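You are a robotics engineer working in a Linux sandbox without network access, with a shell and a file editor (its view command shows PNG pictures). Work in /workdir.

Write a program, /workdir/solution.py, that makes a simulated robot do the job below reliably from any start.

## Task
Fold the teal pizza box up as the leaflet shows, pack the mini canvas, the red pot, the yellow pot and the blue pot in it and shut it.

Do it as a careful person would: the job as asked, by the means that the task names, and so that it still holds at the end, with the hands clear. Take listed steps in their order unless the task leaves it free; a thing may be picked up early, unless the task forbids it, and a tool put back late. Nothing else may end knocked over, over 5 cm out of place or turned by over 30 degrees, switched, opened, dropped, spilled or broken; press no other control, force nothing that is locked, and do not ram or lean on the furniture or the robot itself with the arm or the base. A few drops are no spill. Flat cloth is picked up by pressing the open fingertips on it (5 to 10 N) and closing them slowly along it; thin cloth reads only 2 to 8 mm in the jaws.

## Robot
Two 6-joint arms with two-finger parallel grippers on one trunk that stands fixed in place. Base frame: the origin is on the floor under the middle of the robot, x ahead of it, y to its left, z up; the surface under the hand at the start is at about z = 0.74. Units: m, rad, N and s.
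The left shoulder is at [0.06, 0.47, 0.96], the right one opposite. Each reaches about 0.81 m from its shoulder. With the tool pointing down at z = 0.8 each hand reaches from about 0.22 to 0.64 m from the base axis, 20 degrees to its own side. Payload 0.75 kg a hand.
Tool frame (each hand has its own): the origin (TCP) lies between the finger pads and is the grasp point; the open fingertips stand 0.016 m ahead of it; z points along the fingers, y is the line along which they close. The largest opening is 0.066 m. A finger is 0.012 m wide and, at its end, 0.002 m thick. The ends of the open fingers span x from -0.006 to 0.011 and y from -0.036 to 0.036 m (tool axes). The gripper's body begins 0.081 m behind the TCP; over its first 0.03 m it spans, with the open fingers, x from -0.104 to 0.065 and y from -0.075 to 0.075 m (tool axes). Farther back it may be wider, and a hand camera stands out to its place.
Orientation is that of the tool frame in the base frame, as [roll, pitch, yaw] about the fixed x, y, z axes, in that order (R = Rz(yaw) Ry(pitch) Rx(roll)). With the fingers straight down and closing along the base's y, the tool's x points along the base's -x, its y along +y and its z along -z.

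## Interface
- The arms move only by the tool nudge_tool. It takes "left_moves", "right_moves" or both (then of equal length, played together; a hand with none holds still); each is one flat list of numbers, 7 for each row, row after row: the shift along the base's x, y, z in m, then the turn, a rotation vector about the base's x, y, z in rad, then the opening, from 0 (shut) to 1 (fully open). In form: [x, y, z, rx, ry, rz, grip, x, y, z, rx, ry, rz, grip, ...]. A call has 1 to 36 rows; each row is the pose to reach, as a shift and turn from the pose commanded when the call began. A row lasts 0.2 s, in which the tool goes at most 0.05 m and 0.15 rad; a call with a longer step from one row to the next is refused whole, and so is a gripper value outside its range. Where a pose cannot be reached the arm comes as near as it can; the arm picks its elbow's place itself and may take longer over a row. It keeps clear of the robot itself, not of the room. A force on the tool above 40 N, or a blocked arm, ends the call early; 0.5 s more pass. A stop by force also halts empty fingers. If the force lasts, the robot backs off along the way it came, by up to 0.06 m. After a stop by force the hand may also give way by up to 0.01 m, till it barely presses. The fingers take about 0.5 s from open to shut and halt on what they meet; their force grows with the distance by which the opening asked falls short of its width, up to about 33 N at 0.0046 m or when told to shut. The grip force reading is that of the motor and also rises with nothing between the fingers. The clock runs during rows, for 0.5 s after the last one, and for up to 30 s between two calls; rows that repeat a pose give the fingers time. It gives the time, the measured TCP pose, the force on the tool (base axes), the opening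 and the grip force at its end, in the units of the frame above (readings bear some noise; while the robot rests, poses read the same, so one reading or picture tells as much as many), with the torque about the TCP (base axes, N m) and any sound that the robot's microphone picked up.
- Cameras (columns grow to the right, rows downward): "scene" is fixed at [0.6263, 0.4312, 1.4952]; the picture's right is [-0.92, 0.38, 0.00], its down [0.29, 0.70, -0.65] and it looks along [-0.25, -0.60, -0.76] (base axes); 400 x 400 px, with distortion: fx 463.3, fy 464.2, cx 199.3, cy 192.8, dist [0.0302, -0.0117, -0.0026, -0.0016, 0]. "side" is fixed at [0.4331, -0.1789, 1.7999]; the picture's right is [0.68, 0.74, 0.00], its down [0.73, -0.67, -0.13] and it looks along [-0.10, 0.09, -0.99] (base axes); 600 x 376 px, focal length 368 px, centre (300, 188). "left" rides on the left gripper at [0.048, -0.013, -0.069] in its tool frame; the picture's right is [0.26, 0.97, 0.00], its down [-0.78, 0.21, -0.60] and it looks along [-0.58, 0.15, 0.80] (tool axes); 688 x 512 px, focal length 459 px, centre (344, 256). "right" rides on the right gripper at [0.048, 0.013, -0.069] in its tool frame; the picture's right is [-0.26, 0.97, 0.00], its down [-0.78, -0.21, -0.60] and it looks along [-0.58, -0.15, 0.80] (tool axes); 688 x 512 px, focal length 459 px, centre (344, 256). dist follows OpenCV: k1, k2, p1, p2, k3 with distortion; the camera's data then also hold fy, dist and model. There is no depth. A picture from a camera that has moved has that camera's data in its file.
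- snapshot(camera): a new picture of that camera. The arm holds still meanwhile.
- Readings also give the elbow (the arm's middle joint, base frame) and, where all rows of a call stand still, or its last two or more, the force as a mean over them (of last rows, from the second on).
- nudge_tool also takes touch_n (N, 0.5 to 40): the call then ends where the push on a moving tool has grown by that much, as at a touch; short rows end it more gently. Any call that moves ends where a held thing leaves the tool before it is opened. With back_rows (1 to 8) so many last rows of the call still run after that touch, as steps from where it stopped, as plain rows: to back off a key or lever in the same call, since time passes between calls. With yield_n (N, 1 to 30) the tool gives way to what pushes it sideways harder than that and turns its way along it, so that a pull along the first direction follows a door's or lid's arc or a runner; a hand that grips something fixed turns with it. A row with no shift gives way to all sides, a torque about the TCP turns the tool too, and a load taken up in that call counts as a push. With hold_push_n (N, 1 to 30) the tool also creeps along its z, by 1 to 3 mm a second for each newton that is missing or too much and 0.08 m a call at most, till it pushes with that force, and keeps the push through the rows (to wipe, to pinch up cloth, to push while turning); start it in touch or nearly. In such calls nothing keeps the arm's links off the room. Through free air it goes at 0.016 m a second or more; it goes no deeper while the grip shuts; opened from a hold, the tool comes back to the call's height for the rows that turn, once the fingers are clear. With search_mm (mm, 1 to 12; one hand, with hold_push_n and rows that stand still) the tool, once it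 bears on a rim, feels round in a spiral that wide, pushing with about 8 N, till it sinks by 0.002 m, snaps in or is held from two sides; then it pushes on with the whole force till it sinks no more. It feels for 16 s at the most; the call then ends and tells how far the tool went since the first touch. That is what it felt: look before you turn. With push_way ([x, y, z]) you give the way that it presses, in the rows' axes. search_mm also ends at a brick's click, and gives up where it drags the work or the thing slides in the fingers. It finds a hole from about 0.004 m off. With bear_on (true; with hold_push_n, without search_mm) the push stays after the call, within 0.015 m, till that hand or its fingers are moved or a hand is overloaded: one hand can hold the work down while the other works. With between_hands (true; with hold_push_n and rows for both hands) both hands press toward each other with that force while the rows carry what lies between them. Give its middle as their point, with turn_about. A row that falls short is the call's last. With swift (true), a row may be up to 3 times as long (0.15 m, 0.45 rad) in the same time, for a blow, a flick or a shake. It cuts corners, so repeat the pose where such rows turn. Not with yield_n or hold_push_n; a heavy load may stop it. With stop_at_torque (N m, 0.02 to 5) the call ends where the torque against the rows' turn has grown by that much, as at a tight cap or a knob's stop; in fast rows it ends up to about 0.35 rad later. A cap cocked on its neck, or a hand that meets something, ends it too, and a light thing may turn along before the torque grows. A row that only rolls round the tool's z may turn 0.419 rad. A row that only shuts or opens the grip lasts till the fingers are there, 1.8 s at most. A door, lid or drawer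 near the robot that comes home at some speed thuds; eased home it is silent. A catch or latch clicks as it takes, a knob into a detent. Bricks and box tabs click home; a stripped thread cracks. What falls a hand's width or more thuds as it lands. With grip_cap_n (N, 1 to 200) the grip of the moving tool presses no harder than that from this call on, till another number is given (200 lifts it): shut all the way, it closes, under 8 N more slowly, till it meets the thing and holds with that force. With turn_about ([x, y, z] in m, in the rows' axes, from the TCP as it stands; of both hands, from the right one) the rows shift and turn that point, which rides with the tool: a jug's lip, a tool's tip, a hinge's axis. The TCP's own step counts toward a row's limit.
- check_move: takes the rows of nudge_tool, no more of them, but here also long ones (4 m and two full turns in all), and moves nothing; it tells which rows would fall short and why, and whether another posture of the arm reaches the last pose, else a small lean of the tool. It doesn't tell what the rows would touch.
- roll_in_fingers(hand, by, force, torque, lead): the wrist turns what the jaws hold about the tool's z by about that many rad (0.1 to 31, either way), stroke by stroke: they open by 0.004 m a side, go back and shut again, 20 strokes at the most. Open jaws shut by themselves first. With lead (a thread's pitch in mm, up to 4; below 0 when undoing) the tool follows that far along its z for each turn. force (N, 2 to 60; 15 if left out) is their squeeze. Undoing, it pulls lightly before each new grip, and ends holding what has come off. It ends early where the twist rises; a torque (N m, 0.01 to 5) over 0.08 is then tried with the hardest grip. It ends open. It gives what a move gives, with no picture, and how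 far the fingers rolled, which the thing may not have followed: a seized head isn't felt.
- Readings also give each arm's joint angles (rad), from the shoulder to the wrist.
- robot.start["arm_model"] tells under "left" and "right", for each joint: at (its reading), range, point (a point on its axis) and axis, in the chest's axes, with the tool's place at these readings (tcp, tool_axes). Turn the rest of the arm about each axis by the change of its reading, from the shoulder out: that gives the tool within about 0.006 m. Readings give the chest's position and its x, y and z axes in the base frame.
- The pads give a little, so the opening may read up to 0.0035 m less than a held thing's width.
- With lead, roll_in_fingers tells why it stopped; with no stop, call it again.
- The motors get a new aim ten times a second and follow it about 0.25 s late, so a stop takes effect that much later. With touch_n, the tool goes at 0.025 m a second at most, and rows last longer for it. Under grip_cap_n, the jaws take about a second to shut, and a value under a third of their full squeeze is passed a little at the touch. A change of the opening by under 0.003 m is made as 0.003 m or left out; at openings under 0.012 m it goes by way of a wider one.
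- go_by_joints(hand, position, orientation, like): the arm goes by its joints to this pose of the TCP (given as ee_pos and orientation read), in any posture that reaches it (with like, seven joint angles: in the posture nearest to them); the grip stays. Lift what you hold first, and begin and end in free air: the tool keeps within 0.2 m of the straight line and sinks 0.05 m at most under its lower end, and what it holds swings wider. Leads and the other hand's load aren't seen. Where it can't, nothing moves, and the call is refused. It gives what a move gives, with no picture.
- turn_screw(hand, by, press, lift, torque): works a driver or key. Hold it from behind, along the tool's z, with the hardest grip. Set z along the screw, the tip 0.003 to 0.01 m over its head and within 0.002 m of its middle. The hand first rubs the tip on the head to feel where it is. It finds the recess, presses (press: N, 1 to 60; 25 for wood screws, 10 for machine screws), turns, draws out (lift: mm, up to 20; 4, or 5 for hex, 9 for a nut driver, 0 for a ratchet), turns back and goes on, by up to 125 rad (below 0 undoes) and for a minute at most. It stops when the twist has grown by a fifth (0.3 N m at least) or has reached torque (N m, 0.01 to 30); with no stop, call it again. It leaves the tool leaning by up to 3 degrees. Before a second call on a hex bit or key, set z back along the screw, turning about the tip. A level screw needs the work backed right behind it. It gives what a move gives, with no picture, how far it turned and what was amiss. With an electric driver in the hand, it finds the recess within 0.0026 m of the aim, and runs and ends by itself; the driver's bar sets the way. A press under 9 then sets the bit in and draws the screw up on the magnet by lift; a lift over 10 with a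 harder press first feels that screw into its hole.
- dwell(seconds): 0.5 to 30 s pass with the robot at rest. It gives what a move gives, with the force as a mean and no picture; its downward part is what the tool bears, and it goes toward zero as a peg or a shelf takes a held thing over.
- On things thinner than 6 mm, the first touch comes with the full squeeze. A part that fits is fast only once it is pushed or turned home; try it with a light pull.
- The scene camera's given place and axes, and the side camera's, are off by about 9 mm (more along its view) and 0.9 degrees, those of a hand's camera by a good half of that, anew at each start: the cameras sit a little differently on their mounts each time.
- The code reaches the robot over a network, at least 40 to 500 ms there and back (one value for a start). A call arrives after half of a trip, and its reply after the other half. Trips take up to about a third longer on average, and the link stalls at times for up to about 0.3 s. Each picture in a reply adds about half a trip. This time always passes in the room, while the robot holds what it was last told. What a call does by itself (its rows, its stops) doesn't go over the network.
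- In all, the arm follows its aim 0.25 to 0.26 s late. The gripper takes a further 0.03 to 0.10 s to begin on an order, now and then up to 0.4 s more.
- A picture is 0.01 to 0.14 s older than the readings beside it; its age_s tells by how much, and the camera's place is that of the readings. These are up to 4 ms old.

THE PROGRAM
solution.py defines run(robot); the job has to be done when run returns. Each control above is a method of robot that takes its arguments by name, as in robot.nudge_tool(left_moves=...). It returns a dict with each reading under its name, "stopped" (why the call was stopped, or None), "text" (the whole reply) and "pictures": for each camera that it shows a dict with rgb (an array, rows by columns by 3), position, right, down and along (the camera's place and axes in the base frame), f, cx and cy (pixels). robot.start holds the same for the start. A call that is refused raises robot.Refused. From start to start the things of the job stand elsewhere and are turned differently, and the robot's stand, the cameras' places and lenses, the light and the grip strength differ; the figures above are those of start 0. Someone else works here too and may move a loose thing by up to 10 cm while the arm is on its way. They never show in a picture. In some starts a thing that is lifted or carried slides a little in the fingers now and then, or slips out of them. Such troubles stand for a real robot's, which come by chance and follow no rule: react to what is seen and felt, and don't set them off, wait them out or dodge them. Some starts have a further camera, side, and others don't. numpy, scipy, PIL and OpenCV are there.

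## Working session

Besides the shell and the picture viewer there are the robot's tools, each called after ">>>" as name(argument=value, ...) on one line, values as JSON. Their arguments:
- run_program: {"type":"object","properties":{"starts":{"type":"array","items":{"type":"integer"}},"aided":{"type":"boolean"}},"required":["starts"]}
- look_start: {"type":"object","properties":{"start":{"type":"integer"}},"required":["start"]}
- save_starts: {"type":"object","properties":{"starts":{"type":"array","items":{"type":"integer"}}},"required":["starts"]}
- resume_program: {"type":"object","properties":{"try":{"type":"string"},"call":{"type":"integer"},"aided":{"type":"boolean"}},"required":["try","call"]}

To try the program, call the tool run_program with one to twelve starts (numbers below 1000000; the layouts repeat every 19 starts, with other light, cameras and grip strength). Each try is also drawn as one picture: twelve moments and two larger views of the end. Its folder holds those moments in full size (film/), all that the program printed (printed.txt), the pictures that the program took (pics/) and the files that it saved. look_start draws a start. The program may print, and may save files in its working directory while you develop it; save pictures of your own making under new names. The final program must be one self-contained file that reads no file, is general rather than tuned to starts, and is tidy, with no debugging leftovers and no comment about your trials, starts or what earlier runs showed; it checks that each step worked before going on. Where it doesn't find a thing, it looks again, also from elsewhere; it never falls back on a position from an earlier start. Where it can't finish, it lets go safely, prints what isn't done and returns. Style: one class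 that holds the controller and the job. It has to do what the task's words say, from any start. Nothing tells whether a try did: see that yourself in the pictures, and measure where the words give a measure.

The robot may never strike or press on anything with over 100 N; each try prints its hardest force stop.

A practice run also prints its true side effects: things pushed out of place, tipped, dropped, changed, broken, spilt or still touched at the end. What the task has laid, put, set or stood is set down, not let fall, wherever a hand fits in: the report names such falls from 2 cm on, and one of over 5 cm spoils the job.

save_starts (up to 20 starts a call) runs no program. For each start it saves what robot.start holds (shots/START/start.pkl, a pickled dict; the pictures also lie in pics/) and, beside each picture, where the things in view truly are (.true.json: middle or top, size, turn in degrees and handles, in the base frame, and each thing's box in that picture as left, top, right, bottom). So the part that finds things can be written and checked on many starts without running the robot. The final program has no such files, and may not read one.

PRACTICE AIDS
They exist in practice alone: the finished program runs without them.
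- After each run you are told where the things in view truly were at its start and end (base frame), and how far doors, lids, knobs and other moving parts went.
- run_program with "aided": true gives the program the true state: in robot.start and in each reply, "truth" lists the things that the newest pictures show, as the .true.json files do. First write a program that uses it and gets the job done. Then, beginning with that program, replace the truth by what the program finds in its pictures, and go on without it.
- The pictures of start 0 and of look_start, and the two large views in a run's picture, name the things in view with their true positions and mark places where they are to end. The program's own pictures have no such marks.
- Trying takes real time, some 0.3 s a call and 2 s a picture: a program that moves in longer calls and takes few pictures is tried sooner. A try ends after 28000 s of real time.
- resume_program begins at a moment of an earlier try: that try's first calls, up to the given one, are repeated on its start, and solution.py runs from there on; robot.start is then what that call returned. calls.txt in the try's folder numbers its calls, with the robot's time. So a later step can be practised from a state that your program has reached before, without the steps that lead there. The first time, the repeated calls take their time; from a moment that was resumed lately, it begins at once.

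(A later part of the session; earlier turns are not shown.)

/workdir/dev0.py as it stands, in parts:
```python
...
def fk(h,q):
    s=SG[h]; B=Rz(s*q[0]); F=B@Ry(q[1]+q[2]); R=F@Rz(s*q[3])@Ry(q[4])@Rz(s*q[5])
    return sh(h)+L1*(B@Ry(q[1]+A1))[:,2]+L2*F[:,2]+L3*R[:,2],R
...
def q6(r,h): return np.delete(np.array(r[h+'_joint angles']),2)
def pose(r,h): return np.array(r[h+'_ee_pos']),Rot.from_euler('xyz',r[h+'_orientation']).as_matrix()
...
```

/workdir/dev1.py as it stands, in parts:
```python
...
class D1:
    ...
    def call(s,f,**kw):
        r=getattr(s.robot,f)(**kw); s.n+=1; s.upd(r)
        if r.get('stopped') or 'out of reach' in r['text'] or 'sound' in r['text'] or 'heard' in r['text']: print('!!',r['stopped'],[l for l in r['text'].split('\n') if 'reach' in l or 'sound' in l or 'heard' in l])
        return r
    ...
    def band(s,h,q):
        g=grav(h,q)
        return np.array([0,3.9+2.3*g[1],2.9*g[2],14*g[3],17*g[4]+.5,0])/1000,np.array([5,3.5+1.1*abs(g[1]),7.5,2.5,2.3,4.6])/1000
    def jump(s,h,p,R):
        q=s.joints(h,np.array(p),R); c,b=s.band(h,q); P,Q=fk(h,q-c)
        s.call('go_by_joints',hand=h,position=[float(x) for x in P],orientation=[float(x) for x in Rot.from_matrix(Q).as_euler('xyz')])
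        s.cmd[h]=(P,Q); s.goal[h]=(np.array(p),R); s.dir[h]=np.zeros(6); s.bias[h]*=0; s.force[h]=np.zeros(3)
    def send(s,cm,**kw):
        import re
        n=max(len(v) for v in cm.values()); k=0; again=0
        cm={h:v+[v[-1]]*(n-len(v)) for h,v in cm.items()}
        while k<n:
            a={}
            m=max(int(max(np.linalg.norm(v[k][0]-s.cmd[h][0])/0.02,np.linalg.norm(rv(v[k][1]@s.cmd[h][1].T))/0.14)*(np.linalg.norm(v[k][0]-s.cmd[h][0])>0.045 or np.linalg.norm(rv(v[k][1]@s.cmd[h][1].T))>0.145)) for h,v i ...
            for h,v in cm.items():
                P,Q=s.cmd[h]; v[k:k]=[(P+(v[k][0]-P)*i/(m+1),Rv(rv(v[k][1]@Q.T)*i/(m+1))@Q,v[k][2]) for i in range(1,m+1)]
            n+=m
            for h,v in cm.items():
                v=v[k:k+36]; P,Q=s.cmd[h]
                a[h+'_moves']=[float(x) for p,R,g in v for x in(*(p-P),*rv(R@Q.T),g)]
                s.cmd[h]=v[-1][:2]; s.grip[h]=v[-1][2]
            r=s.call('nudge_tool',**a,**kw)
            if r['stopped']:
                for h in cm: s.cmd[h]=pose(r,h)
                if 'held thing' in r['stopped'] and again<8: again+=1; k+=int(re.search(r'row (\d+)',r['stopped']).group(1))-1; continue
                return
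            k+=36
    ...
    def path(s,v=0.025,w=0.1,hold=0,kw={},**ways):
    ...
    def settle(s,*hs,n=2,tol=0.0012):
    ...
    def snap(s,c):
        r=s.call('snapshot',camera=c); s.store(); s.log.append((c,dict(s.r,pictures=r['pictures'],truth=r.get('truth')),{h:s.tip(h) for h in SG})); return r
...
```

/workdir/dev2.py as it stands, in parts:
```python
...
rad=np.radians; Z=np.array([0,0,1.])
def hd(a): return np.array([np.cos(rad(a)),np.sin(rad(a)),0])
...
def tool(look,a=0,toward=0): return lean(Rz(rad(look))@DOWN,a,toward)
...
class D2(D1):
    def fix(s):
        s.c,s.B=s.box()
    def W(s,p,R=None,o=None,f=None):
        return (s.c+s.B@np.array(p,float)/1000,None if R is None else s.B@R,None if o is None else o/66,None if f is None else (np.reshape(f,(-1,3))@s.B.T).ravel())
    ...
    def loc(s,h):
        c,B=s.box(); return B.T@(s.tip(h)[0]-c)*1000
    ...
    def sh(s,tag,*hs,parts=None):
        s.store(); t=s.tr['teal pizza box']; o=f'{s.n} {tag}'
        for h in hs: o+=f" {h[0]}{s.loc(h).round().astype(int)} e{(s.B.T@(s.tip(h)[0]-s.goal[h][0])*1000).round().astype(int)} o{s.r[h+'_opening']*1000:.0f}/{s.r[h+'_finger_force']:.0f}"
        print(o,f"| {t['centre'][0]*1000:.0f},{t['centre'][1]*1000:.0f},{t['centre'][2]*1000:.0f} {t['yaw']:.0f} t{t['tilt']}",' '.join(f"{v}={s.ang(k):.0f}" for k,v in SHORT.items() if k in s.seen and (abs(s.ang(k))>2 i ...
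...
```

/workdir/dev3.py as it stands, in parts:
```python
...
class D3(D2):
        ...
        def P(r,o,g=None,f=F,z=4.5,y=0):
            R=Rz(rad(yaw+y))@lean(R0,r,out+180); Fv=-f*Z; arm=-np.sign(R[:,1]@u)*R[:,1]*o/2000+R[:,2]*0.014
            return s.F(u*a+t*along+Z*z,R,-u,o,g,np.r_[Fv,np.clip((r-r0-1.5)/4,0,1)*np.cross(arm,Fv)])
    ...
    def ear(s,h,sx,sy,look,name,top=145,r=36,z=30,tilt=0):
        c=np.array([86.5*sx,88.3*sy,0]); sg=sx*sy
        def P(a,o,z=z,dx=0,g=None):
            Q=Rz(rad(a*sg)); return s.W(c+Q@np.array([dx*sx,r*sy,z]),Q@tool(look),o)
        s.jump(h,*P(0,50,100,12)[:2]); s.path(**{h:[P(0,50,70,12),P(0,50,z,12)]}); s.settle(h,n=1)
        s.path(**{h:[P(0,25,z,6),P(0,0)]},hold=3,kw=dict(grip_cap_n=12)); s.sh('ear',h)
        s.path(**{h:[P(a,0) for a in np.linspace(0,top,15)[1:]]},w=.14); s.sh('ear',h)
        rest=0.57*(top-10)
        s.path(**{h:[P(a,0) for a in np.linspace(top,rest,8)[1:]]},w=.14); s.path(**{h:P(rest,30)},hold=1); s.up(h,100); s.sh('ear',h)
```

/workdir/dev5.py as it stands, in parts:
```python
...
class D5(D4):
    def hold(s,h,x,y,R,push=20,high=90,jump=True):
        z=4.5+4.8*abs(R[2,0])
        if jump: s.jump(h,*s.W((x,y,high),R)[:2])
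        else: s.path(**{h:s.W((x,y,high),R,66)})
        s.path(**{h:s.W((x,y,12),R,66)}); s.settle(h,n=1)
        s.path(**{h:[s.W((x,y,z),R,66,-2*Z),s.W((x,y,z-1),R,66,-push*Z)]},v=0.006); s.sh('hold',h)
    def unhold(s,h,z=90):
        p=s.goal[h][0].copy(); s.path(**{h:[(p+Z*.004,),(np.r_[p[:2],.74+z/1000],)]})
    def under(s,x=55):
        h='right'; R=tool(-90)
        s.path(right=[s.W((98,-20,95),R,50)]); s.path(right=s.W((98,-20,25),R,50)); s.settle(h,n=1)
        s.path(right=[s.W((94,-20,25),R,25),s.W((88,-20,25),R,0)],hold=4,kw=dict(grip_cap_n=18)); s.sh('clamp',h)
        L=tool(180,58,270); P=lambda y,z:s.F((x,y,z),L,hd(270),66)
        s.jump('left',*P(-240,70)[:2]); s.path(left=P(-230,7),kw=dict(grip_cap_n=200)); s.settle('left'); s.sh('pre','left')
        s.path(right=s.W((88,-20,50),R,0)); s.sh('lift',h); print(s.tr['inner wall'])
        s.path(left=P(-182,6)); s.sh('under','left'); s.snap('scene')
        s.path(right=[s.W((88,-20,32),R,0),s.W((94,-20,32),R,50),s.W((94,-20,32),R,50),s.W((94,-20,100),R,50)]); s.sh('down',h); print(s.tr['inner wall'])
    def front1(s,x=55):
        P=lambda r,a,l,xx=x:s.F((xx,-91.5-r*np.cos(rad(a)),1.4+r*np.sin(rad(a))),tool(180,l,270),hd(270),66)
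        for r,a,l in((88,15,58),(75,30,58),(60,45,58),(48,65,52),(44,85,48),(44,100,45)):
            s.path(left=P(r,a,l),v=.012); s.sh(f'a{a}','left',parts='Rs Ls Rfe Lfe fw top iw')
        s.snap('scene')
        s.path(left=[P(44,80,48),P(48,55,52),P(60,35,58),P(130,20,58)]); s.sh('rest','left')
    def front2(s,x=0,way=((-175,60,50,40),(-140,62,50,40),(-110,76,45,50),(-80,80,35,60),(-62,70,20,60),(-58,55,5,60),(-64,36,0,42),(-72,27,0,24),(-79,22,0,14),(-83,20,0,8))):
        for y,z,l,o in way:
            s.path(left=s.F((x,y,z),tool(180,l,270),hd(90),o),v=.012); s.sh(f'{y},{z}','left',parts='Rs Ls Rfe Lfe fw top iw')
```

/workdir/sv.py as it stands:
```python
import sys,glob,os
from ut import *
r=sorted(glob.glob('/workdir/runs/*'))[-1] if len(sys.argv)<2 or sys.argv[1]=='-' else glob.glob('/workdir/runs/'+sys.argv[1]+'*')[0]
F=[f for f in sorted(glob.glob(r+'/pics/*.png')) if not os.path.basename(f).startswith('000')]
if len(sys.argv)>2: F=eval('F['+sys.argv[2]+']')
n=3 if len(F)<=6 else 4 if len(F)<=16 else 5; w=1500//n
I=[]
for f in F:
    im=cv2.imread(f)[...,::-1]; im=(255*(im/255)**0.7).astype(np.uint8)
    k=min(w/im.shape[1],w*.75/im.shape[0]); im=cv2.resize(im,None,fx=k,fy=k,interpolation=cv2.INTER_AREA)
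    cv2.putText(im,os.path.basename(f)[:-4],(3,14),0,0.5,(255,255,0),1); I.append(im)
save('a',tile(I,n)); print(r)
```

```bash
cd /workdir; python3 sv.py 040; python3 - <<'E'
import cv2,numpy as np,glob
F=sorted(glob.glob('/workdir/runs/040*/film/*.png')); print(F[-3:], cv2.imread(F[-1]).shape)
E
```

```text
/workdir/runs/040_start17
['/workdir/runs/040_start17/film/09_254s.png', '/workdir/runs/040_start17/film/10_255s.png', '/workdir/runs/040_start17/film/11_255s.png'] (400, 640, 3)
```

View /workdir/runs/040_start17/film.png

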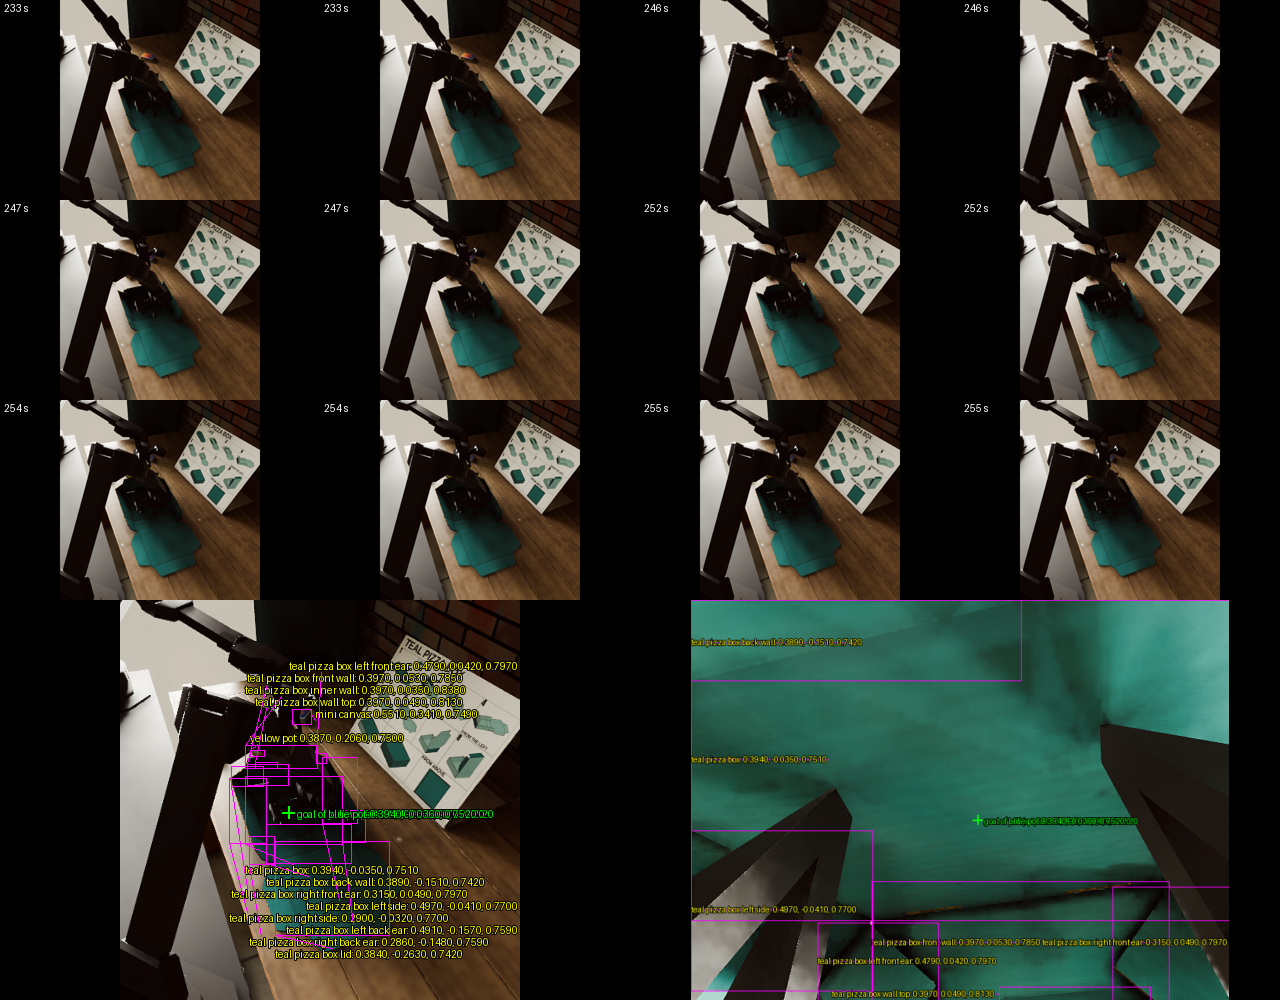

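```bash
cd /workdir; cat >> dev5.py <<'E'
    def curl(s,way,x=0,d=36,k=.16):
        for fw,top,iw,l,o in way:
            e=lambda a:np.array([0,-np.cos(rad(a)),np.sin(rad(a))]); n=e(fw+top+iw+90)
            p=np.array([x,-91.5,1.4])+51*e(fw)+6.9*e(fw+top)+d*e(fw+top+iw)-2*n
            f=k*rad(min(iw,.43*iw+6))/d*1000*n
            if o is None: o=np.clip(p[1]+95+max(p[2]-38,0),10,66)
            s.path(left=s.F(p,tool(180,l,270),hd(90),o,None,f),v=.012); s.sh(f'{fw},{top},{iw}','left',parts='Rs Ls Rfe Lfe fw top iw')
E
cat > solution.py <<'E'
import sys; sys.path.insert(0,'/workdir')
from dev5 import *
def run(robot):
    s=D5(robot,(40,135)); s.fix()
    s.curl(((52,0,0,50,40),(70,5,4,50,50),(82,15,12,45,60),(86,30,25,30,66),(88,48,42,15,66),(90,62,58,5,None),(90,74,72,0,None),(90,83,83,0,None))); s.snap('right')
    s.front2(way=((-83,17,0,8),)); s.snap('right')
    s.path(left=s.F((0,-75,20),tool(180),hd(90),30),hold=2); s.sh('open','left')
E
```

```text
(no output)
```

>>> resume_program(try="040_start17", call=135, aided=true)

```text
start 17: the program ran to its end; ended at 253 s after 12 calls; force stops 0; side effects: kit box is still touched; picture: runs/041_start17/film.png
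truly, at the start (base frame, m): teal pizza box middle [0.408, -0.032, 0.741], turned 177.0 degrees; mini canvas middle [0.551, 0.341, 0.749], turned -136.0 degrees; teal pizza box inside top [0.408, -0.034, 0.743], turned 177.0 degrees; red pot middle [0.433, 0.311, 0.75], turned -96.0 degrees; yellow pot middle [0.379, 0.222, 0.75], turned -60.0 degrees; blue pot middle [0.285, 0.218, 0.75], turned -122.0 degrees; teal pizza box right side middle [0.296, -0.026, 0.741], turned to 0.0 degrees (shut 90.0, open 0.0); teal pizza box right back ear middle [0.289, -0.142, 0.741], turned to 0.0 degrees (shut 90.0, open 0.0); teal pizza box right front ear middle [0.303, 0.091, 0.741], turned to -0.0 degrees (shut 90.0, open 0.0); teal pizza box back wall middle [0.401, -0.15, 0.741], turned to -0.0 degrees (shut 90.0, open 0.0); teal pizza box front wall middle [0.415, 0.085, 0.741], turned to -0.0 degrees (shut 90.0, open 0.0); teal pizza box wall top middle [0.416, 0.113, 0.741], turned to -0.0 degrees (shut 90.0, open 0.0); teal pizza box inner wall middle [0.418, 0.142, 0.741], turned to 0.0 degrees (shut 90.0, open 0.0); teal pizza box right lid wing middle [0.292, -0.259, 0.741], turned to 0.0 degrees (shut 90.0, open 0.0); teal pizza box left side middle [0.52, -0.039, 0.741], turned to 0.0 degrees (shut 90.0, open 0.0); teal pizza box lid middle [0.394, -0.261, 0.741], turned to 0.0 degrees (shut 90.0, open 0.0)
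truly, at the end (base frame, m): teal pizza box middle [0.397, -0.036, 0.741], turned 176.0 degrees; mini canvas middle [0.551, 0.341, 0.749], turned -136.0 degrees; teal pizza box inside top [0.397, -0.038, 0.743], turned 176.0 degrees; yellow pot middle [0.387, 0.206, 0.75], turned -32.0 degrees; blue pot middle [0.285, 0.218, 0.75], turned -122.0 degrees; teal pizza box front wall middle [0.403, 0.062, 0.766], turned to 75.4 degrees (shut 90.0, open 0.0); teal pizza box wall top middle [0.404, 0.066, 0.788], turned to 152.9 degrees (shut 90.0, open 0.0); teal pizza box inner wall middle [0.402, 0.049, 0.766], turned to 5.1 degrees (shut 90.0, open 0.0); teal pizza box back wall middle [0.389, -0.153, 0.741], turned to 0.2 degrees (shut 90.0, open 0.0); teal pizza box left front ear middle [0.492, 0.019, 0.77], turned to 154.5 degrees (shut 90.0, open 0.0); teal pizza box right front ear middle [0.31, 0.032, 0.77], turned to 154.4 degrees (shut 90.0, open 0.0); teal pizza box left side middle [0.498, -0.043, 0.762], turned to 53.9 degrees (shut 90.0, open 0.0); teal pizza box right side middle [0.295, -0.029, 0.762], turned to 53.7 degrees (shut 90.0, open 0.0); teal pizza box left back ear middle [0.491, -0.159, 0.762], turned to -0.8 degrees (shut 90.0, open 0.0); teal pizza box right back ear middle [0.288, -0.146, 0.762], turned to 0.1 degrees (shut 90.0, open 0.0); teal pizza box lid middle [0.382, -0.265, 0.742], turned to -0.2 degrees (shut 90.0, open 0.0)
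truly, parts that move: teal pizza box right side turns from 90 (shut) to 0 (open) degrees: 0 at the start, 0 to 58.7 on the way, 53.7 at the end; teal pizza box right back ear turns from 90 (shut) to 0 (open) degrees: 0 at the start, 0 to 0.1 on the way, 0.1 at the end; teal pizza box right front ear turns from 90 (shut) to 0 (open) degrees: -0 at the start, -0 to 169.1 on the way, 154.4 at the end; teal pizza box back wall turns from 90 (shut) to 0 (open) degrees: -0 at the start, -0 to 0.2 on the way, 0.2 at the end; teal pizza box front wall turns from 90 (shut) to 0 (open) degrees: -0 at the start, -0 to 112 on the way, 75.4 at the end; teal pizza box wall top turns from 90 (shut) to 0 (open) degrees: -0 at the start, -0 to 152.9 on the way, 152.9 at the end; teal pizza box inner wall turns from 90 (shut) to 0 (open) degrees: 0 at the start, 0 to 13.3 on the way, 5.1 at the end; teal pizza box right lid wing turns from 90 (shut) to 0 (open) degrees: 0 at the start, 0 to 0 on the way, 0 at the end
136 52,0,0 l[   0 -164   58] e[ 0 -1 -1] o40/0 | 397,-36,741 176 t0 Rs=59 Ls=59 Rfe=68 Lfe=67 fw=53 top=1 iw=1
137 70,5,4 l[   0 -136   70] e[ 0 -1 -1] o50/0 | 397,-36,741 176 t0 Rs=58 Ls=59 Rfe=80 Lfe=80 fw=73 top=2 iw=2
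138 82,15,12 l[   0 -108   73] e[0 1 1] o60/0 | 397,-36,741 176 t0 Rs=58 Ls=59 Rfe=93 Lfe=93 fw=91 top=4 iw=4
139 86,30,25 l[ -1 -94  68] e[-1  0  2] o66/0 | 397,-36,741 176 t0 Rs=58 Ls=59 Rfe=113 Lfe=113 fw=101 top=11 iw=9
140 88,48,42 l[ -2 -80  59] e[-2  4  7] o66/0 | 397,-36,741 176 t0 Rs=58 Ls=58 Rfe=132 Lfe=132 fw=107 top=32 iw=13
141 90,62,58 l[ -4 -70  48] e[-4  5 11] o44/3 | 397,-36,741 176 t0 Rs=57 Ls=57 Rfe=153 Lfe=153 fw=112 top=60 iw=11
142 90,74,72 l[ -4 -79  34] e[-4  0  8] o32/1 | 397,-36,741 176 t0 Rs=55 Ls=56 Rfe=169 Lfe=169 fw=103 top=124 iw=8
143 90,83,83 l[ -8 -92  25] e[-8 -8  6] o21/2 | 397,-36,741 176 t0 Rs=54 Ls=54 Rfe=154 Lfe=154 fw=76 top=151 iw=7
145 -83,17 l[ -8 -91  26] e[-8 -4  9] o19/24 | 397,-36,741 176 t0 Rs=54 Ls=54 Rfe=154 Lfe=155 fw=76 top=153 iw=5
147 open l[ -4 -92  21] e[-4 -2  1] o30/0 | 397,-36,741 176 t0 Rs=54 Ls=54 Rfe=154 Lfe=154 fw=75 top=153 iw=5
```

```bash
cd /workdir
cat >> dev5.py <<'E'
    def over(s,h,out,y,look=-90,top=160,r=38,hinge=86.5):
        u=hd(out); R=tool(look)
        def A(th,f=0,gap=0):
            e=u*np.cos(rad(th))+Z*np.sin(rad(th)); n=-u*np.sin(rad(th))+Z*np.cos(rad(th))
            p=u*hinge+Z*1.4+np.array([0,y,0])+e*r-n*(2+gap)
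            if th<90: p=p+u*(51.3-r)*np.cos(rad(th))
            return s.F(p,R,u,66,None,f*n)
        p=A(55,0,8); s.path(**{h:[(np.r_[p[0][:2],.83],p[1],1)]}); s.path(**{h:p}); s.sh('pre',h)
        s.path(**{h:[A(65),A(80,1),A(95,2),A(110,3),A(125,4)]},v=.015); s.sh('125',h)
        for th in range(136,top+1,8): s.path(**{h:A(th,5)},v=.012); s.sh(f'{th}',h)
        for i in range(3):
            if s.loc(h)[2]-(s.goal[h][0][2]-.74)*1000<1.5: break
            s.path(**{h:A(top,7+2*i)}); s.sh('more',h)
        s.path(**{h:[A(140,3),A(120,2),A(100,1),A(85,0),A(75,0,5)]},v=.02); s.up(h); s.sh('rest',h)
E
cat > solution.py <<'E'
import sys; sys.path.insert(0,'/workdir')
from dev5 import *
def run(robot):
    s=D5(robot,(37,85)); s.fix()
    s.hold('left',0,-172,tool(90,25,270))
    s.over('right',180,30); s.snap('scene'); s.over('right',0,30); s.snap('scene')
E
```

```text
(no output)
```

>>> resume_program(try="037_start17", call=85, aided=true)

```text
start 17: the program ran to its end; ended at 190 s after 30 calls; force stops 0; side effects: kit box inner is still touched; picture: runs/042_start17/film.png
truly, at the start (base frame, m): teal pizza box middle [0.408, -0.032, 0.741], turned 177.0 degrees; mini canvas middle [0.551, 0.341, 0.749], turned -136.0 degrees; teal pizza box inside top [0.408, -0.034, 0.743], turned 177.0 degrees; red pot middle [0.433, 0.311, 0.75], turned -96.0 degrees; yellow pot middle [0.379, 0.222, 0.75], turned -60.0 degrees; blue pot middle [0.285, 0.218, 0.75], turned -122.0 degrees; teal pizza box right side middle [0.296, -0.026, 0.741], turned to 0.0 degrees (shut 90.0, open 0.0); teal pizza box right back ear middle [0.289, -0.142, 0.741], turned to 0.0 degrees (shut 90.0, open 0.0); teal pizza box right front ear middle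 [0.303, 0.091, 0.741], turned to -0.0 degrees (shut 90.0, open 0.0); teal pizza box back wall middle [0.401, -0.15, 0.741], turned to -0.0 degrees (shut 90.0, open 0.0); teal pizza box front wall middle [0.415, 0.085, 0.741], turned to -0.0 degrees (shut 90.0, open 0.0); teal pizza box wall top middle [0.416, 0.113, 0.741], turned to -0.0 degrees (shut 90.0, open 0.0); teal pizza box inner wall middle [0.418, 0.142, 0.741], turned to 0.0 degrees (shut 90.0, open 0.0); teal pizza box right lid wing middle [0.292, -0.259, 0.741], turned to 0.0 degrees (shut 90.0, open 0.0); teal pizza box left side middle [0.52, -0.039, 0.741], turned to 0.0 degrees (shut 90.0, open 0.0); teal pizza box lid middle [0.394, -0.261, 0.741], turned to 0.0 degrees (shut 90.0, open 0.0)
truly, at the end (base frame, m): teal pizza box middle [0.387, -0.036, 0.742], turned 177.0 degrees; mini canvas middle [0.551, 0.341, 0.749], turned -136.0 degrees; teal pizza box inside top [0.387, -0.038, 0.743], turned 177.0 degrees; red pot middle [0.433, 0.311, 0.75], turned -96.0 degrees; yellow pot middle [0.379, 0.222, 0.75], turned -60.0 degrees; blue pot middle [0.285, 0.218, 0.75], turned -122.0 degrees; teal pizza box inner wall middle [0.396, 0.138, 0.741], turned to 0.5 degrees (shut 90.0, open 0.0); teal pizza box wall top middle [0.395, 0.11, 0.741], turned to -0.4 degrees (shut 90.0, open 0.0); teal pizza box front wall middle [0.393, 0.081, 0.742], turned to -0.0 degrees (shut 90.0, open 0.0); teal pizza box right side middle [0.289, -0.031, 0.764], turned to 63.5 degrees (shut 90.0, open 0.0); teal pizza box left front ear middle [0.485, 0.076, 0.766], turned to -5.1 degrees (shut 90.0, open 0.0); teal pizza box right front ear middle [0.295, 0.086, 0.764], turned to -0.0 degrees (shut 90.0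, open 0.0); teal pizza box right back ear middle [0.282, -0.147, 0.764], turned to 0.1 degrees (shut 90.0, open 0.0); teal pizza box back wall middle [0.38, -0.153, 0.742], turned to 0.0 degrees (shut 90.0, open 0.0); teal pizza box left side middle [0.476, -0.041, 0.767], turned to 82.4 degrees (shut 90.0, open 0.0); teal pizza box left back ear middle [0.473, -0.158, 0.766], turned to -5.4 degrees (shut 90.0, open 0.0)
truly, parts that move: teal pizza box right side turns from 90 (shut) to 0 (open) degrees: 0 at the start, 0 to 70.7 on the way, 63.5 at the end; teal pizza box right back ear turns from 90 (shut) to 0 (open) degrees: 0 at the start, 0 to 0.1 on the way, 0.1 at the end; teal pizza box right front ear turns from 90 (shut) to 0 (open) degrees: -0 at the start, -0 to -0 on the way, -0 at the end; teal pizza box back wall turns from 90 (shut) to 0 (open) degrees: -0 at the start, -0.1 to -0 on the way, 0 at the end; teal pizza box front wall turns from 90 (shut) to 0 (open) degrees: -0 at the start, -0.1 to 0.5 on the way, -0 at the end; teal pizza box wall top turns from 90 (shut) to 0 (open) degrees: -0 at the start, -0.4 to -0 on the way, -0.4 at the end; teal pizza box inner wall turns from 90 (shut) to 0 (open) degrees: 0 at the start, 0 to 0.5 on the way, 0.5 at the end; teal pizza box right lid wing turns from 90 (shut) to 0 (open) degrees: 0 at the start, 0 to 0 on the way, 0 at the end
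89 hold l[  -1 -171    5] e[-1  1  0] o65/0 | 388,-36,742 177 t0 Rs=63 Ls=65
91 pre r[-92  22  39] e[-1 -8 12] o66/0 | 388,-36,742 177 t0 Rs=63 Ls=65
92 125 r[-27  20  42] e[  7 -10   8] o66/0 | 388,-36,742 177 t0 Rs=63 Ls=128
93 136 r[-21  20  38] e[  6 -10   9] o66/0 | 388,-36,742 177 t0 Rs=63 Ls=135
94 144 r[-20  20  37] e[  4 -10  11] o66/0 | 388,-36,742 177 t0 Rs=63 Ls=137
95 152 r[-20  21  35] e[ 1 -9 14] o66/0 | 388,-36,741 177 t0 Rs=63 Ls=139 Lfe=-4 Lbe=-4
96 160 r[-19  20  33] e[ -1 -10  17] o66/0 | 388,-36,741 177 t0 Rs=63 Ls=140 Lfe=-7 Lbe=-7
97 more r[-19  20  32] e[  0 -10  16] o66/0 | 388,-36,741 177 t0 Rs=63 Ls=142 Lfe=-10 Lbe=-10
98 more r[-17  19  31] e[  2 -11  14] o66/0 | 388,-36,741 177 t0 Rs=63 Ls=144 Lfe=-14 Lbe=-14
99 more r[-17  19  30] e[  2 -11  14] o66/0 | 387,-36,741 177 t0 Rs=63 Ls=145 Lfe=-18 Lbe=-18
101 rest r[-80  26  98] e[-5 -4  8] o66/0 | 386,-36,742 177 t0 Rs=63 Ls=82 Lfe=-5 Lbe=-5
104 pre r[88 23 40] e[-1 -7 13] o66/0 | 386,-36,742 177 t0 Rs=63 Ls=82 Lfe=-5 Lbe=-5
105 125 r[ 6 39 43] e[-26   9   9] o66/0 | 387,-36,742 177 t0 Rs=71 Ls=82 Lfe=-5 Lbe=-5
106 136 r[ 3 40 37] e[-24  10   8] o66/0 | 387,-36,742 177 t0 Rs=65 Ls=82 Lfe=-5 Lbe=-5
107 144 r[ 1 38 33] e[-22   8   8] o66/0 | 387,-36,742 177 t0 Rs=65 Ls=82 Lfe=-5 Lbe=-5
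108 152 r[ 1 37 28] e[-19   7   7] o66/0 | 387,-36,742 177 t0 Rs=65 Ls=82 Lfe=-5 Lbe=-5
109 160 r[ 3 35 21] e[-14   5   5] o66/0 | 387,-36,742 177 t0 Rs=65 Ls=82 Lfe=-5 Lbe=-5
110 more r[ 1 37 20] e[-16   7   4] o66/0 | 387,-36,742 177 t0 Rs=65 Ls=82 Lfe=-5 Lbe=-5
111 more r[-3 40 18] e[-20  10   2] o66/0 | 387,-36,742 177 t0 Rs=65 Ls=82 Lfe=-5 Lbe=-5
112 more r[-7 42 18] e[-25  12   2] o66/0 | 387,-36,742 177 t0 Rs=65 Ls=82 Lfe=-5 Lbe=-5
114 rest r[71 24 99] e[-2 -6  9] o66/0 | 387,-36,742 177 t0 Rs=64 Ls=82 Lfe=-5 Lbe=-5
```

```bash
cd /workdir; python3 - <<'E'
s=open('dev1.py').read()
s=s.replace("for h in cm: s.cmd[h]=pose(r,h)","for h in cm: s.cmd[h]=fk(h,q6(r,h)-s.band(h,q6(r,h))[0])")
open('dev1.py','w').write(s)
s=open('dev5.py').read()
s=s.replace("s.path(**{h:[(np.r_[p[0][:2],.83],p[1],1)]}); s.path(**{h:p})","s.jump(h,np.r_[p[0][:2],.83],p[1]); s.path(**{h:p}); s.settle(h,n=1)")
s=s.replace("""        for i in range(3):
            if s.loc(h)[2]-(s.goal[h][0][2]-.74)*1000<1.5: break
            s.path(**{h:A(top,7+2*i)}); s.sh('more',h)
""","").replace("range(136,top+1,8)","range(136,top+1,12)").replace("A(th,5)","A(th,4+(th-136)/6)")
open('dev5.py','w').write(s)
E
cat > solution.py <<'E'
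import sys; sys.path.insert(0,'/workdir')
from dev5 import *
def run(robot):
    s=D5(robot,(42,101)); s.fix()
    s.over('right',0,30); s.unhold('left',120); s.fix()
    s.hold('right',0,120,tool(-90,30,90))
    s.ear('left',1,-1,-90,'',top=135); s.ear('left',-1,-1,90,'',top=135)
    s.path(left=s.W((0,-230,120),None,66)); s.unhold('right'); s.fix()
    s.under()
    s.fix(); s.hold('right',0,55,tool(-90,30,90),jump=False); s.fix()
    s.front1(); s.path(left=s.F((0,-200,60),tool(180,50,270),hd(90),40))
    s.curl(((52,0,0,50,40),(70,5,4,50,50),(85,15,10,45,60),(90,40,12,30,66),(90,75,12,15,66),(90,90,35,5,None),(90,90,60,0,None),(90,90,78,0,None))); s.snap('right')
    s.front2(way=((-83,17,0,8),)); s.snap('right')
    s.path(left=s.F((0,-75,20),tool(180),hd(90),30),hold=2); s.sh('open','left')
E
python3 - <<'E'
s=open('/workdir/dev5.py').read()
s=s.replace("s.W((98,-20,95),R,50)]); s.path(right=s.W((98,-20,25),R,50))","s.W((92,-20,95),R,50)]); s.path(right=s.W((92,-20,25),R,50))").replace("s.W((94,-20,","s.W((90,-20,")
s=s.replace("f=k*rad(min(iw,.43*iw+6))/d*1000*n","f=k*min(1,top/14)/d*1000*n").replace("; print(s.tr['inner wall'])","").replace("; s.snap('scene')","").replace("        s.snap('scene')\n","")
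open('/workdir/dev5.py','w').write(s)
s=open('/workdir/dev3.py').read()
s=s.replace("P(0,50,100,12)[:2]); s.path(**{h:[P(0,50,70,12),P(0,50,z,12)]})","P(0,50,100,7)[:2]); s.path(**{h:[P(0,50,70,7),P(0,50,z,7)]})").replace("P(0,25,z,6)","P(0,25,z,4)")
open('/workdir/dev3.py','w').write(s)
E
```

```text
(no output)
```

>>> resume_program(try="042_start17", call=101, aided=true)

```text
start 17: the program ran to its end; ended at 281 s after 65 calls; force stops 0; side effects: kit box is still touched; kit box inner is still touched; picture: runs/043_start17/film.png
truly, at the start (base frame, m): teal pizza box middle [0.408, -0.032, 0.741], turned 177.0 degrees; mini canvas middle [0.551, 0.341, 0.749], turned -136.0 degrees; teal pizza box inside top [0.408, -0.034, 0.743], turned 177.0 degrees; red pot middle [0.433, 0.311, 0.75], turned -96.0 degrees; yellow pot middle [0.379, 0.222, 0.75], turned -60.0 degrees; blue pot middle [0.285, 0.218, 0.75], turned -122.0 degrees; teal pizza box right side middle [0.296, -0.026, 0.741], turned to 0.0 degrees (shut 90.0, open 0.0); teal pizza box right back ear middle [0.289, -0.142, 0.741], turned to 0.0 degrees (shut 90.0, open 0.0); teal pizza box right front ear middle [0.303, 0.091, 0.741], turned to -0.0 degrees (shut 90.0, open 0.0); teal pizza box back wall middle [0.401, -0.15, 0.741], turned to -0.0 degrees (shut 90.0, open 0.0); teal pizza box front wall middle [0.415, 0.085, 0.741], turned to -0.0 degrees (shut 90.0, open 0.0); teal pizza box wall top middle [0.416, 0.113, 0.741], turned to -0.0 degrees (shut 90.0, open 0.0); teal pizza box inner wall middle [0.418, 0.142, 0.741], turned to 0.0 degrees (shut 90.0, open 0.0); teal pizza box right lid wing middle [0.292, -0.259, 0.741], turned to 0.0 degrees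 (shut 90.0, open 0.0); teal pizza box left side middle [0.52, -0.039, 0.741], turned to 0.0 degrees (shut 90.0, open 0.0); teal pizza box lid middle [0.394, -0.261, 0.741], turned to 0.0 degrees (shut 90.0, open 0.0)
truly, at the end (base frame, m): teal pizza box middle [0.391, -0.034, 0.741], turned 177.0 degrees; mini canvas middle [0.551, 0.341, 0.749], turned -136.0 degrees; teal pizza box inside top [0.391, -0.036, 0.743], turned 177.0 degrees; red pot middle [0.433, 0.311, 0.75], turned -96.0 degrees; yellow pot middle [0.387, 0.211, 0.75], turned -38.0 degrees; blue pot middle [0.285, 0.218, 0.75], turned -122.0 degrees; teal pizza box inner wall middle [0.394, 0.031, 0.798], turned to 27.2 degrees (shut 90.0, open 0.0); teal pizza box wall top middle [0.395, 0.059, 0.794], turned to 63.0 degrees (shut 90.0, open 0.0); teal pizza box front wall middle [0.395, 0.059, 0.767], turned to 84.9 degrees (shut 90.0, open 0.0); teal pizza box back wall middle [0.385, -0.151, 0.742], turned to 0.3 degrees (shut 90.0, open 0.0); teal pizza box right front ear middle [0.327, 0.042, 0.771], turned to 120.8 degrees (shut 90.0, open 0.0); teal pizza box left front ear middle [0.461, 0.036, 0.771], turned to 120.7 degrees (shut 90.0, open 0.0); teal pizza box right side middle [0.299, -0.03, 0.767], turned to 79.1 degrees (shut 90.0, open 0.0); teal pizza box left side middle [0.482, -0.039, 0.767], turned to 79.1 degrees (shut 90.0, open 0.0); teal pizza box right back ear middle [0.293, -0.147, 0.766], turned to -2.9 degrees (shut 90.0, open 0.0); teal pizza box left back ear middle [0.479, -0.155, 0.766], turned to -5.3 degrees (shut 90.0, open 0.0)
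truly, parts that move: teal pizza box right side turns from 90 (shut) to 0 (open) degrees: 0 at the start, 0 to 143.8 on the way, 79.1 at the end; teal pizza box right back ear turns from 90 (shut) to 0 (open) degrees: 0 at the start, -12.1 to 0.1 on the way, -2.9 at the end; teal pizza box right front ear turns from 90 (shut) to 0 (open) degrees: -0 at the start, -12 to 133.4 on the way, 120.8 at the end; teal pizza box back wall turns from 90 (shut) to 0 (open) degrees: -0 at the start, -0.3 to 1.4 on the way, 0.3 at the end; teal pizza box front wall turns from 90 (shut) to 0 (open) degrees: -0 at the start, -0.1 to 99.8 on the way, 84.9 at the end; teal pizza box wall top turns from 90 (shut) to 0 (open) degrees: -0 at the start, -0 to 63 on the way, 63 at the end; teal pizza box inner wall turns from 90 (shut) to 0 (open) degrees: 0 at the start, 0 to 33 on the way, 27.2 at the end; teal pizza box right lid wing turns from 90 (shut) to 0 (open) degrees: 0 at the start, 0 to 0.8 on the way, 0.7 at the end
-100   99] e[ 0  0 -1] o30/0 | 387,-34,741 178 t0 Ls=83 Rfe=68 Lfe=68 Rbe=-3 Lbe=-5
136 clamp r[ 87 -19  22] e[-2  0 -3] o2/19 | 388,-34,742 178 t0 Rs=90 Ls=82 Rfe=68 Lfe=68 Rbe=-3 Lbe=-5
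139 pre l[  55 -210   35] e[0 1 0] o66/0 | 388,-34,742 178 t0 Rs=90 Ls=82 Rfe=68 Lfe=67 Rbe=-3 Lbe=-5
140 lift r[ 85 -18  49] e[-3  1 -1] o2/19 | 387,-34,757 178 t7 Rs=82 Ls=82 Rfe=68 Lfe=67 Rbe=-3 Lbe=-5
141 under l[  56 -163   34] e[1 0 0] o66/0 | 387,-34,757 178 t7 Rs=82 Ls=82 Rfe=68 Lfe=67 Rbe=-3 Lbe=-5
142 down r[ 93 -17  98] e[ 0  0 -2] o50/0 | 390,-33,746 178 t2 Rs=78 Ls=82 Rfe=68 Lfe=67 Rbe=-3 Lbe=-5
146 hold r[ 1 53  7] e[ 1 -2  1] o65/0 | 390,-33,741 178 t0 Rs=78 Ls=82 Rfe=68 Lfe=67 Rbe=-3 Lbe=-5 fw=6 iw=2
147 a15 l[  57 -159   50] e[ 2  0 -2] o66/0 | 390,-33,741 178 t0 Rs=78 Ls=82 Rfe=68 Lfe=67 fw=12 iw=5
148 a30 l[  54 -144   63] e[-1 -5 -4] o66/0 | 390,-33,741 178 t0 Rs=78 Ls=82 Rfe=68 Lfe=67 fw=23 iw=6
149 a45 l[  53 -122   70] e[-2 -5 -2] o66/0 | 390,-33,741 178 t0 Rs=75 Ls=76 Rfe=69 Lfe=70 fw=40 iw=2
150 a65 l[ 52 -97  71] e[-3 -6  0] o66/0 | 390,-33,741 178 t0 Rs=70 Ls=72 Rfe=77 Lfe=78 fw=60 iw=1
151 a85 l[ 52 -73  77] e[-3  0  7] o65/0 | 390,-33,741 178 t0 Rs=70 Ls=72 Rfe=89 Lfe=89 fw=87 iw=1
152 a100 l[ 51 -66  68] e[-4 -5 -1] o66/0 | 390,-34,741 178 t0 Rs=68 Ls=70 Rfe=106 Lfe=110 fw=96 iw=1
153 rest l[  55 -197   74] e[0 0 0] o66/0 | 390,-34,741 178 t0 Rs=68 Ls=70 Rfe=68 Lfe=69 Rbe=-3 Lbe=-5 fw=46
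155 52,0,0 l[   0 -165   59] e[0 0 0] o40/0 | 390,-34,741 178 t0 Rs=68 Ls=70 Rfe=71 Lfe=73 fw=52 iw=1
156 70,5,4 l[   2 -133   72] e[2 3 1] o50/0 | 390,-34,741 178 t0 Rs=68 Ls=70 Rfe=83 Lfe=84 fw=75 iw=2
157 85,15,10 l[ 12 -95  74] e[11 11  1] o60/0 | 390,-34,741 177 t0 Rs=68 Ls=70 Rfe=102 Lfe=104 fw=95 iw=8
158 90,40,12 l[  9 -84  66] e[7 6 1] o66/0 | 390,-34,741 177 t0 Rs=68 Ls=69 Rfe=113 Lfe=115 fw=98 iw=14
159 90,75,12 l[  7 -76  58] e[6 6 8] o66/0 | 390,-34,741 177 t0 Rs=72 Ls=72 Rfe=129 Lfe=129 fw=100 iw=20
160 90,90,35 l[  7 -65  60] e[ 6 10 28] o40/0 | 390,-34,741 177 t0 Rs=75 Ls=75 Rfe=131 Lfe=130 fw=99 iw=27
161 90,90,60 l[  7 -61  61] e[ 5 20 39] o31/1 | 391,-34,741 177 t0 Rs=76 Ls=76 Rfe=132 Lfe=132 fw=98 iw=30
162 90,90,78 l[  7 -57  59] e[ 5 29 42] o21/5 | 391,-34,741 177 t0 Rs=77 Ls=77 Rfe=132 Lfe=132 fw=97 iw=33
164 -83,17 l[  5 -59  59] e[ 3 29 42] o7/0 | 391,-34,741 177 t0 Rs=79 Ls=79 Rfe=132 Lfe=133 fw=96 top=53 iw=28
166 open l[  5 -58  60] e[ 3 32 40] o28/0 | 391,-34,741 177 t0 Rs=79 Ls=79 Rfe=121 Lfe=121 Rbe=-3 Lbe=-5 fw=85 top=63 iw=27
```

```bash
cd /workdir; head -16 runs/043*/printed.txt | cut -c1-130; grep -l "162\|th15\|th16" runs/0[012]*/printed.txt; grep -h "th1[3-9]\|rest" runs/01[6-9]*/printed.txt runs/02[01]*/printed.txt | cut -c1-150 | tail -24
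```

```text
103 pre r[91 30 27] e[0 0 1] o66/0 | 386,-36,742 177 t0 Rs=63 Ls=82 Lfe=-5 Lbe=-5
104 125 r[28 34 32] e[-6  4 -1] o66/0 | 387,-36,742 177 t0 Rs=133 Ls=82 Lfe=-5 Lbe=-5
105 136 r[24 33 31] e[-5  3  2] o66/0 | 387,-36,741 177 t0 Rs=137 Ls=82 Lfe=-5 Lbe=-5
106 148 r[23 33 28] e[-2  3  5] o66/0 | 388,-36,741 177 t0 Rs=141 Ls=82 Rfe=-6 Lfe=-5 Rbe=-6 Lbe=-5
107 160 r[20 33 27] e[ 0  3 10] o66/0 | 388,-36,741 177 t0 Rs=144 Ls=82 Rfe=-12 Lfe=-5 Rbe=-12 Lbe=-5
109 rest r[78 31 88] e[ 1  1 -2] o66/0 | 389,-36,742 177 t0 Rs=78 Ls=82 Rfe=-3 Lfe=-5 Rbe=-3 Lbe=-5
114 hold r[  1 119   7] e[ 1 -1  1] o66/0 | 388,-34,741 178 t0 Rs=78 Ls=82 Rbe=-3 Lbe=-5
118 ear l[  85 -125   29] e[-1 -1 -1] o5/1 | 388,-34,742 178 t0 Rs=82 Rfe=4 Rbe=-3 Lbe=-5
119 ear l[ 59 -60  31] e[-1  2  1] o3/13 | 387,-34,742 178 t0 Rs=87 Rfe=133 Rbe=-3 Lbe=-5
122 ear l[  50 -101   99] e[-1 -1 -1] o30/0 | 387,-34,741 178 t0 Rs=78 Rfe=68 Rbe=-3 Lbe=-5
126 ear l[ -87 -125   29] e[ 0 -1 -1] o2/23 | 387,-34,742 178 t0 Ls=91 Rbe=-3 Lbe=-5
127 ear l[-61 -60  30] e[1 3 0] o2/13 | 387,-34,742 178 t0 Ls=89 Rfe=68 Lfe=133 Rbe=-3 Lbe=-5
130 ear l[ -53 -100   99] e[ 0  0 -1] o30/0 | 387,-34,741 178 t0 Ls=83 Rfe=68 Lfe=68 Rbe=-3 Lbe=-5
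136 clamp r[ 87 -19  22] e[-2  0 -3] o2/19 | 388,-34,742 178 t0 Rs=90 Ls=82 Rfe=68 Lfe=68 Rbe=-3 Lbe=-5
139 pre l[  55 -210   35] e[0 1 0] o66/0 | 388,-34,742 178 t0 Rs=90 Ls=82 Rfe=68 Lfe=67 Rbe=-3 Lbe=-5
140 lift r[ 85 -18  49] e[-3  1 -1] o2/19 | 387,-34,757 178 t7 Rs=82 Ls=82 Rfe=68 Lfe=67 Rbe=-3 Lbe=-5
runs/002_start1/printed.txt
runs/019_start17/printed.txt
75 rest [144.1  21.   14.8] ang 31.7 [0.452, -0.027, 0.741] 177.0 0 [-3.9, -1.0, 9.3]
79 rest [142.2  21.3  14.4] ang 31.9 [0.454, -0.028, 0.741] 177.0 0 [-3.5, -0.1, 6.2]
81 rest [141.9  20.2  16.4] ang 40.2 [0.455, -0.028, 0.741] 177.0 0 [-0.9, -0.9, 6.5]
84 rest [136.4  24.5  15.2] ang 72.6 [0.458, -0.027, 0.741] 179.0 0 [2.1, 1.6, 3.9]
86 rest [151.8  30.5  15.1] ang 73.4 [0.474, -0.022, 0.741] -173.0 0 [3.0, 1.7, 3.6]
91 rest [156.6  33.6  15.3] ang 73.4 [0.479, -0.019, 0.741] -170.0 0 [2.8, 2.2, 3.5]
87 rest [164.1  18.5  88.8] ang 86.9 [0.461, -0.027, 0.741] -179.0 0 [-0.7, -2.0, -6.2] [ 21. -28. -20.]
21 th130 r[21 70 45] e[1 0 1] o66/0 | 412,-38,741 177 t0 
23 rest r[86 70 89] e[-1  0 -1] o66/0 | 412,-38,741 177 t0 
```

```bash
cd /workdir; python3 - <<'E'
s=open('/workdir/dev5.py').read()
s=s[:s.index("    def over(")]+'''    def over(s,h,out,y,look=-90,top=160,f=8,r=38,hinge=86.5,dwell=0,start=55):
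        u=hd(out); R=tool(look)
        def A(th,f=0,gap=0):
            e=u*np.cos(rad(th))+Z*np.sin(rad(th)); n=-u*np.sin(rad(th))+Z*np.cos(rad(th))
            p=u*hinge+Z*1.4+np.array([0,y,0])+e*r-n*(2+gap)
            if th<90: p=p+u*(51.3-r)*np.cos(rad(th))
            return s.F(p,R,u,66,None,f*n)
        if start: p=A(start,0,8); s.jump(h,np.r_[p[0][:2],.83],p[1]); s.path(**{h:p}); s.settle(h,n=1)
        s.path(**{h:[A(65),A(80,1),A(95,2),A(110,3),A(125,3),A(136,3)]+[A(136+(top-136)*k/3,3+(f-3)*k/3) for k in(1,2,3)]},v=.015,hold=2); s.sh(f'top{top} {f}',h)
        if dwell: s.call('dwell',seconds=dwell); s.sh('dwell',h)
        s.path(**{h:[A(140,3),A(120,2),A(100,1),A(85,0),A(70,0,5)]},v=.02); s.sh('rest',h)
'''
open('/workdir/dev5.py','w').write(s)
E
cat > solution.py <<'E'
import sys; sys.path.insert(0,'/workdir')
from dev5 import *
def run(robot):
    s=D5(robot,(42,101)); s.fix()
    s.over('right',0,30,top=150,f=6)
    s.over('right',0,30,top=150,f=6,dwell=20,start=0)
    s.over('right',0,30,top=155,f=12,start=0)
    s.over('right',0,30,top=160,f=16,start=0)
    s.over('right',0,30,top=165,f=20,start=0)
    s.over('right',0,30,top=172,f=24,start=0); s.up('right'); s.snap('scene')
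E
```

```text
(no output)
```

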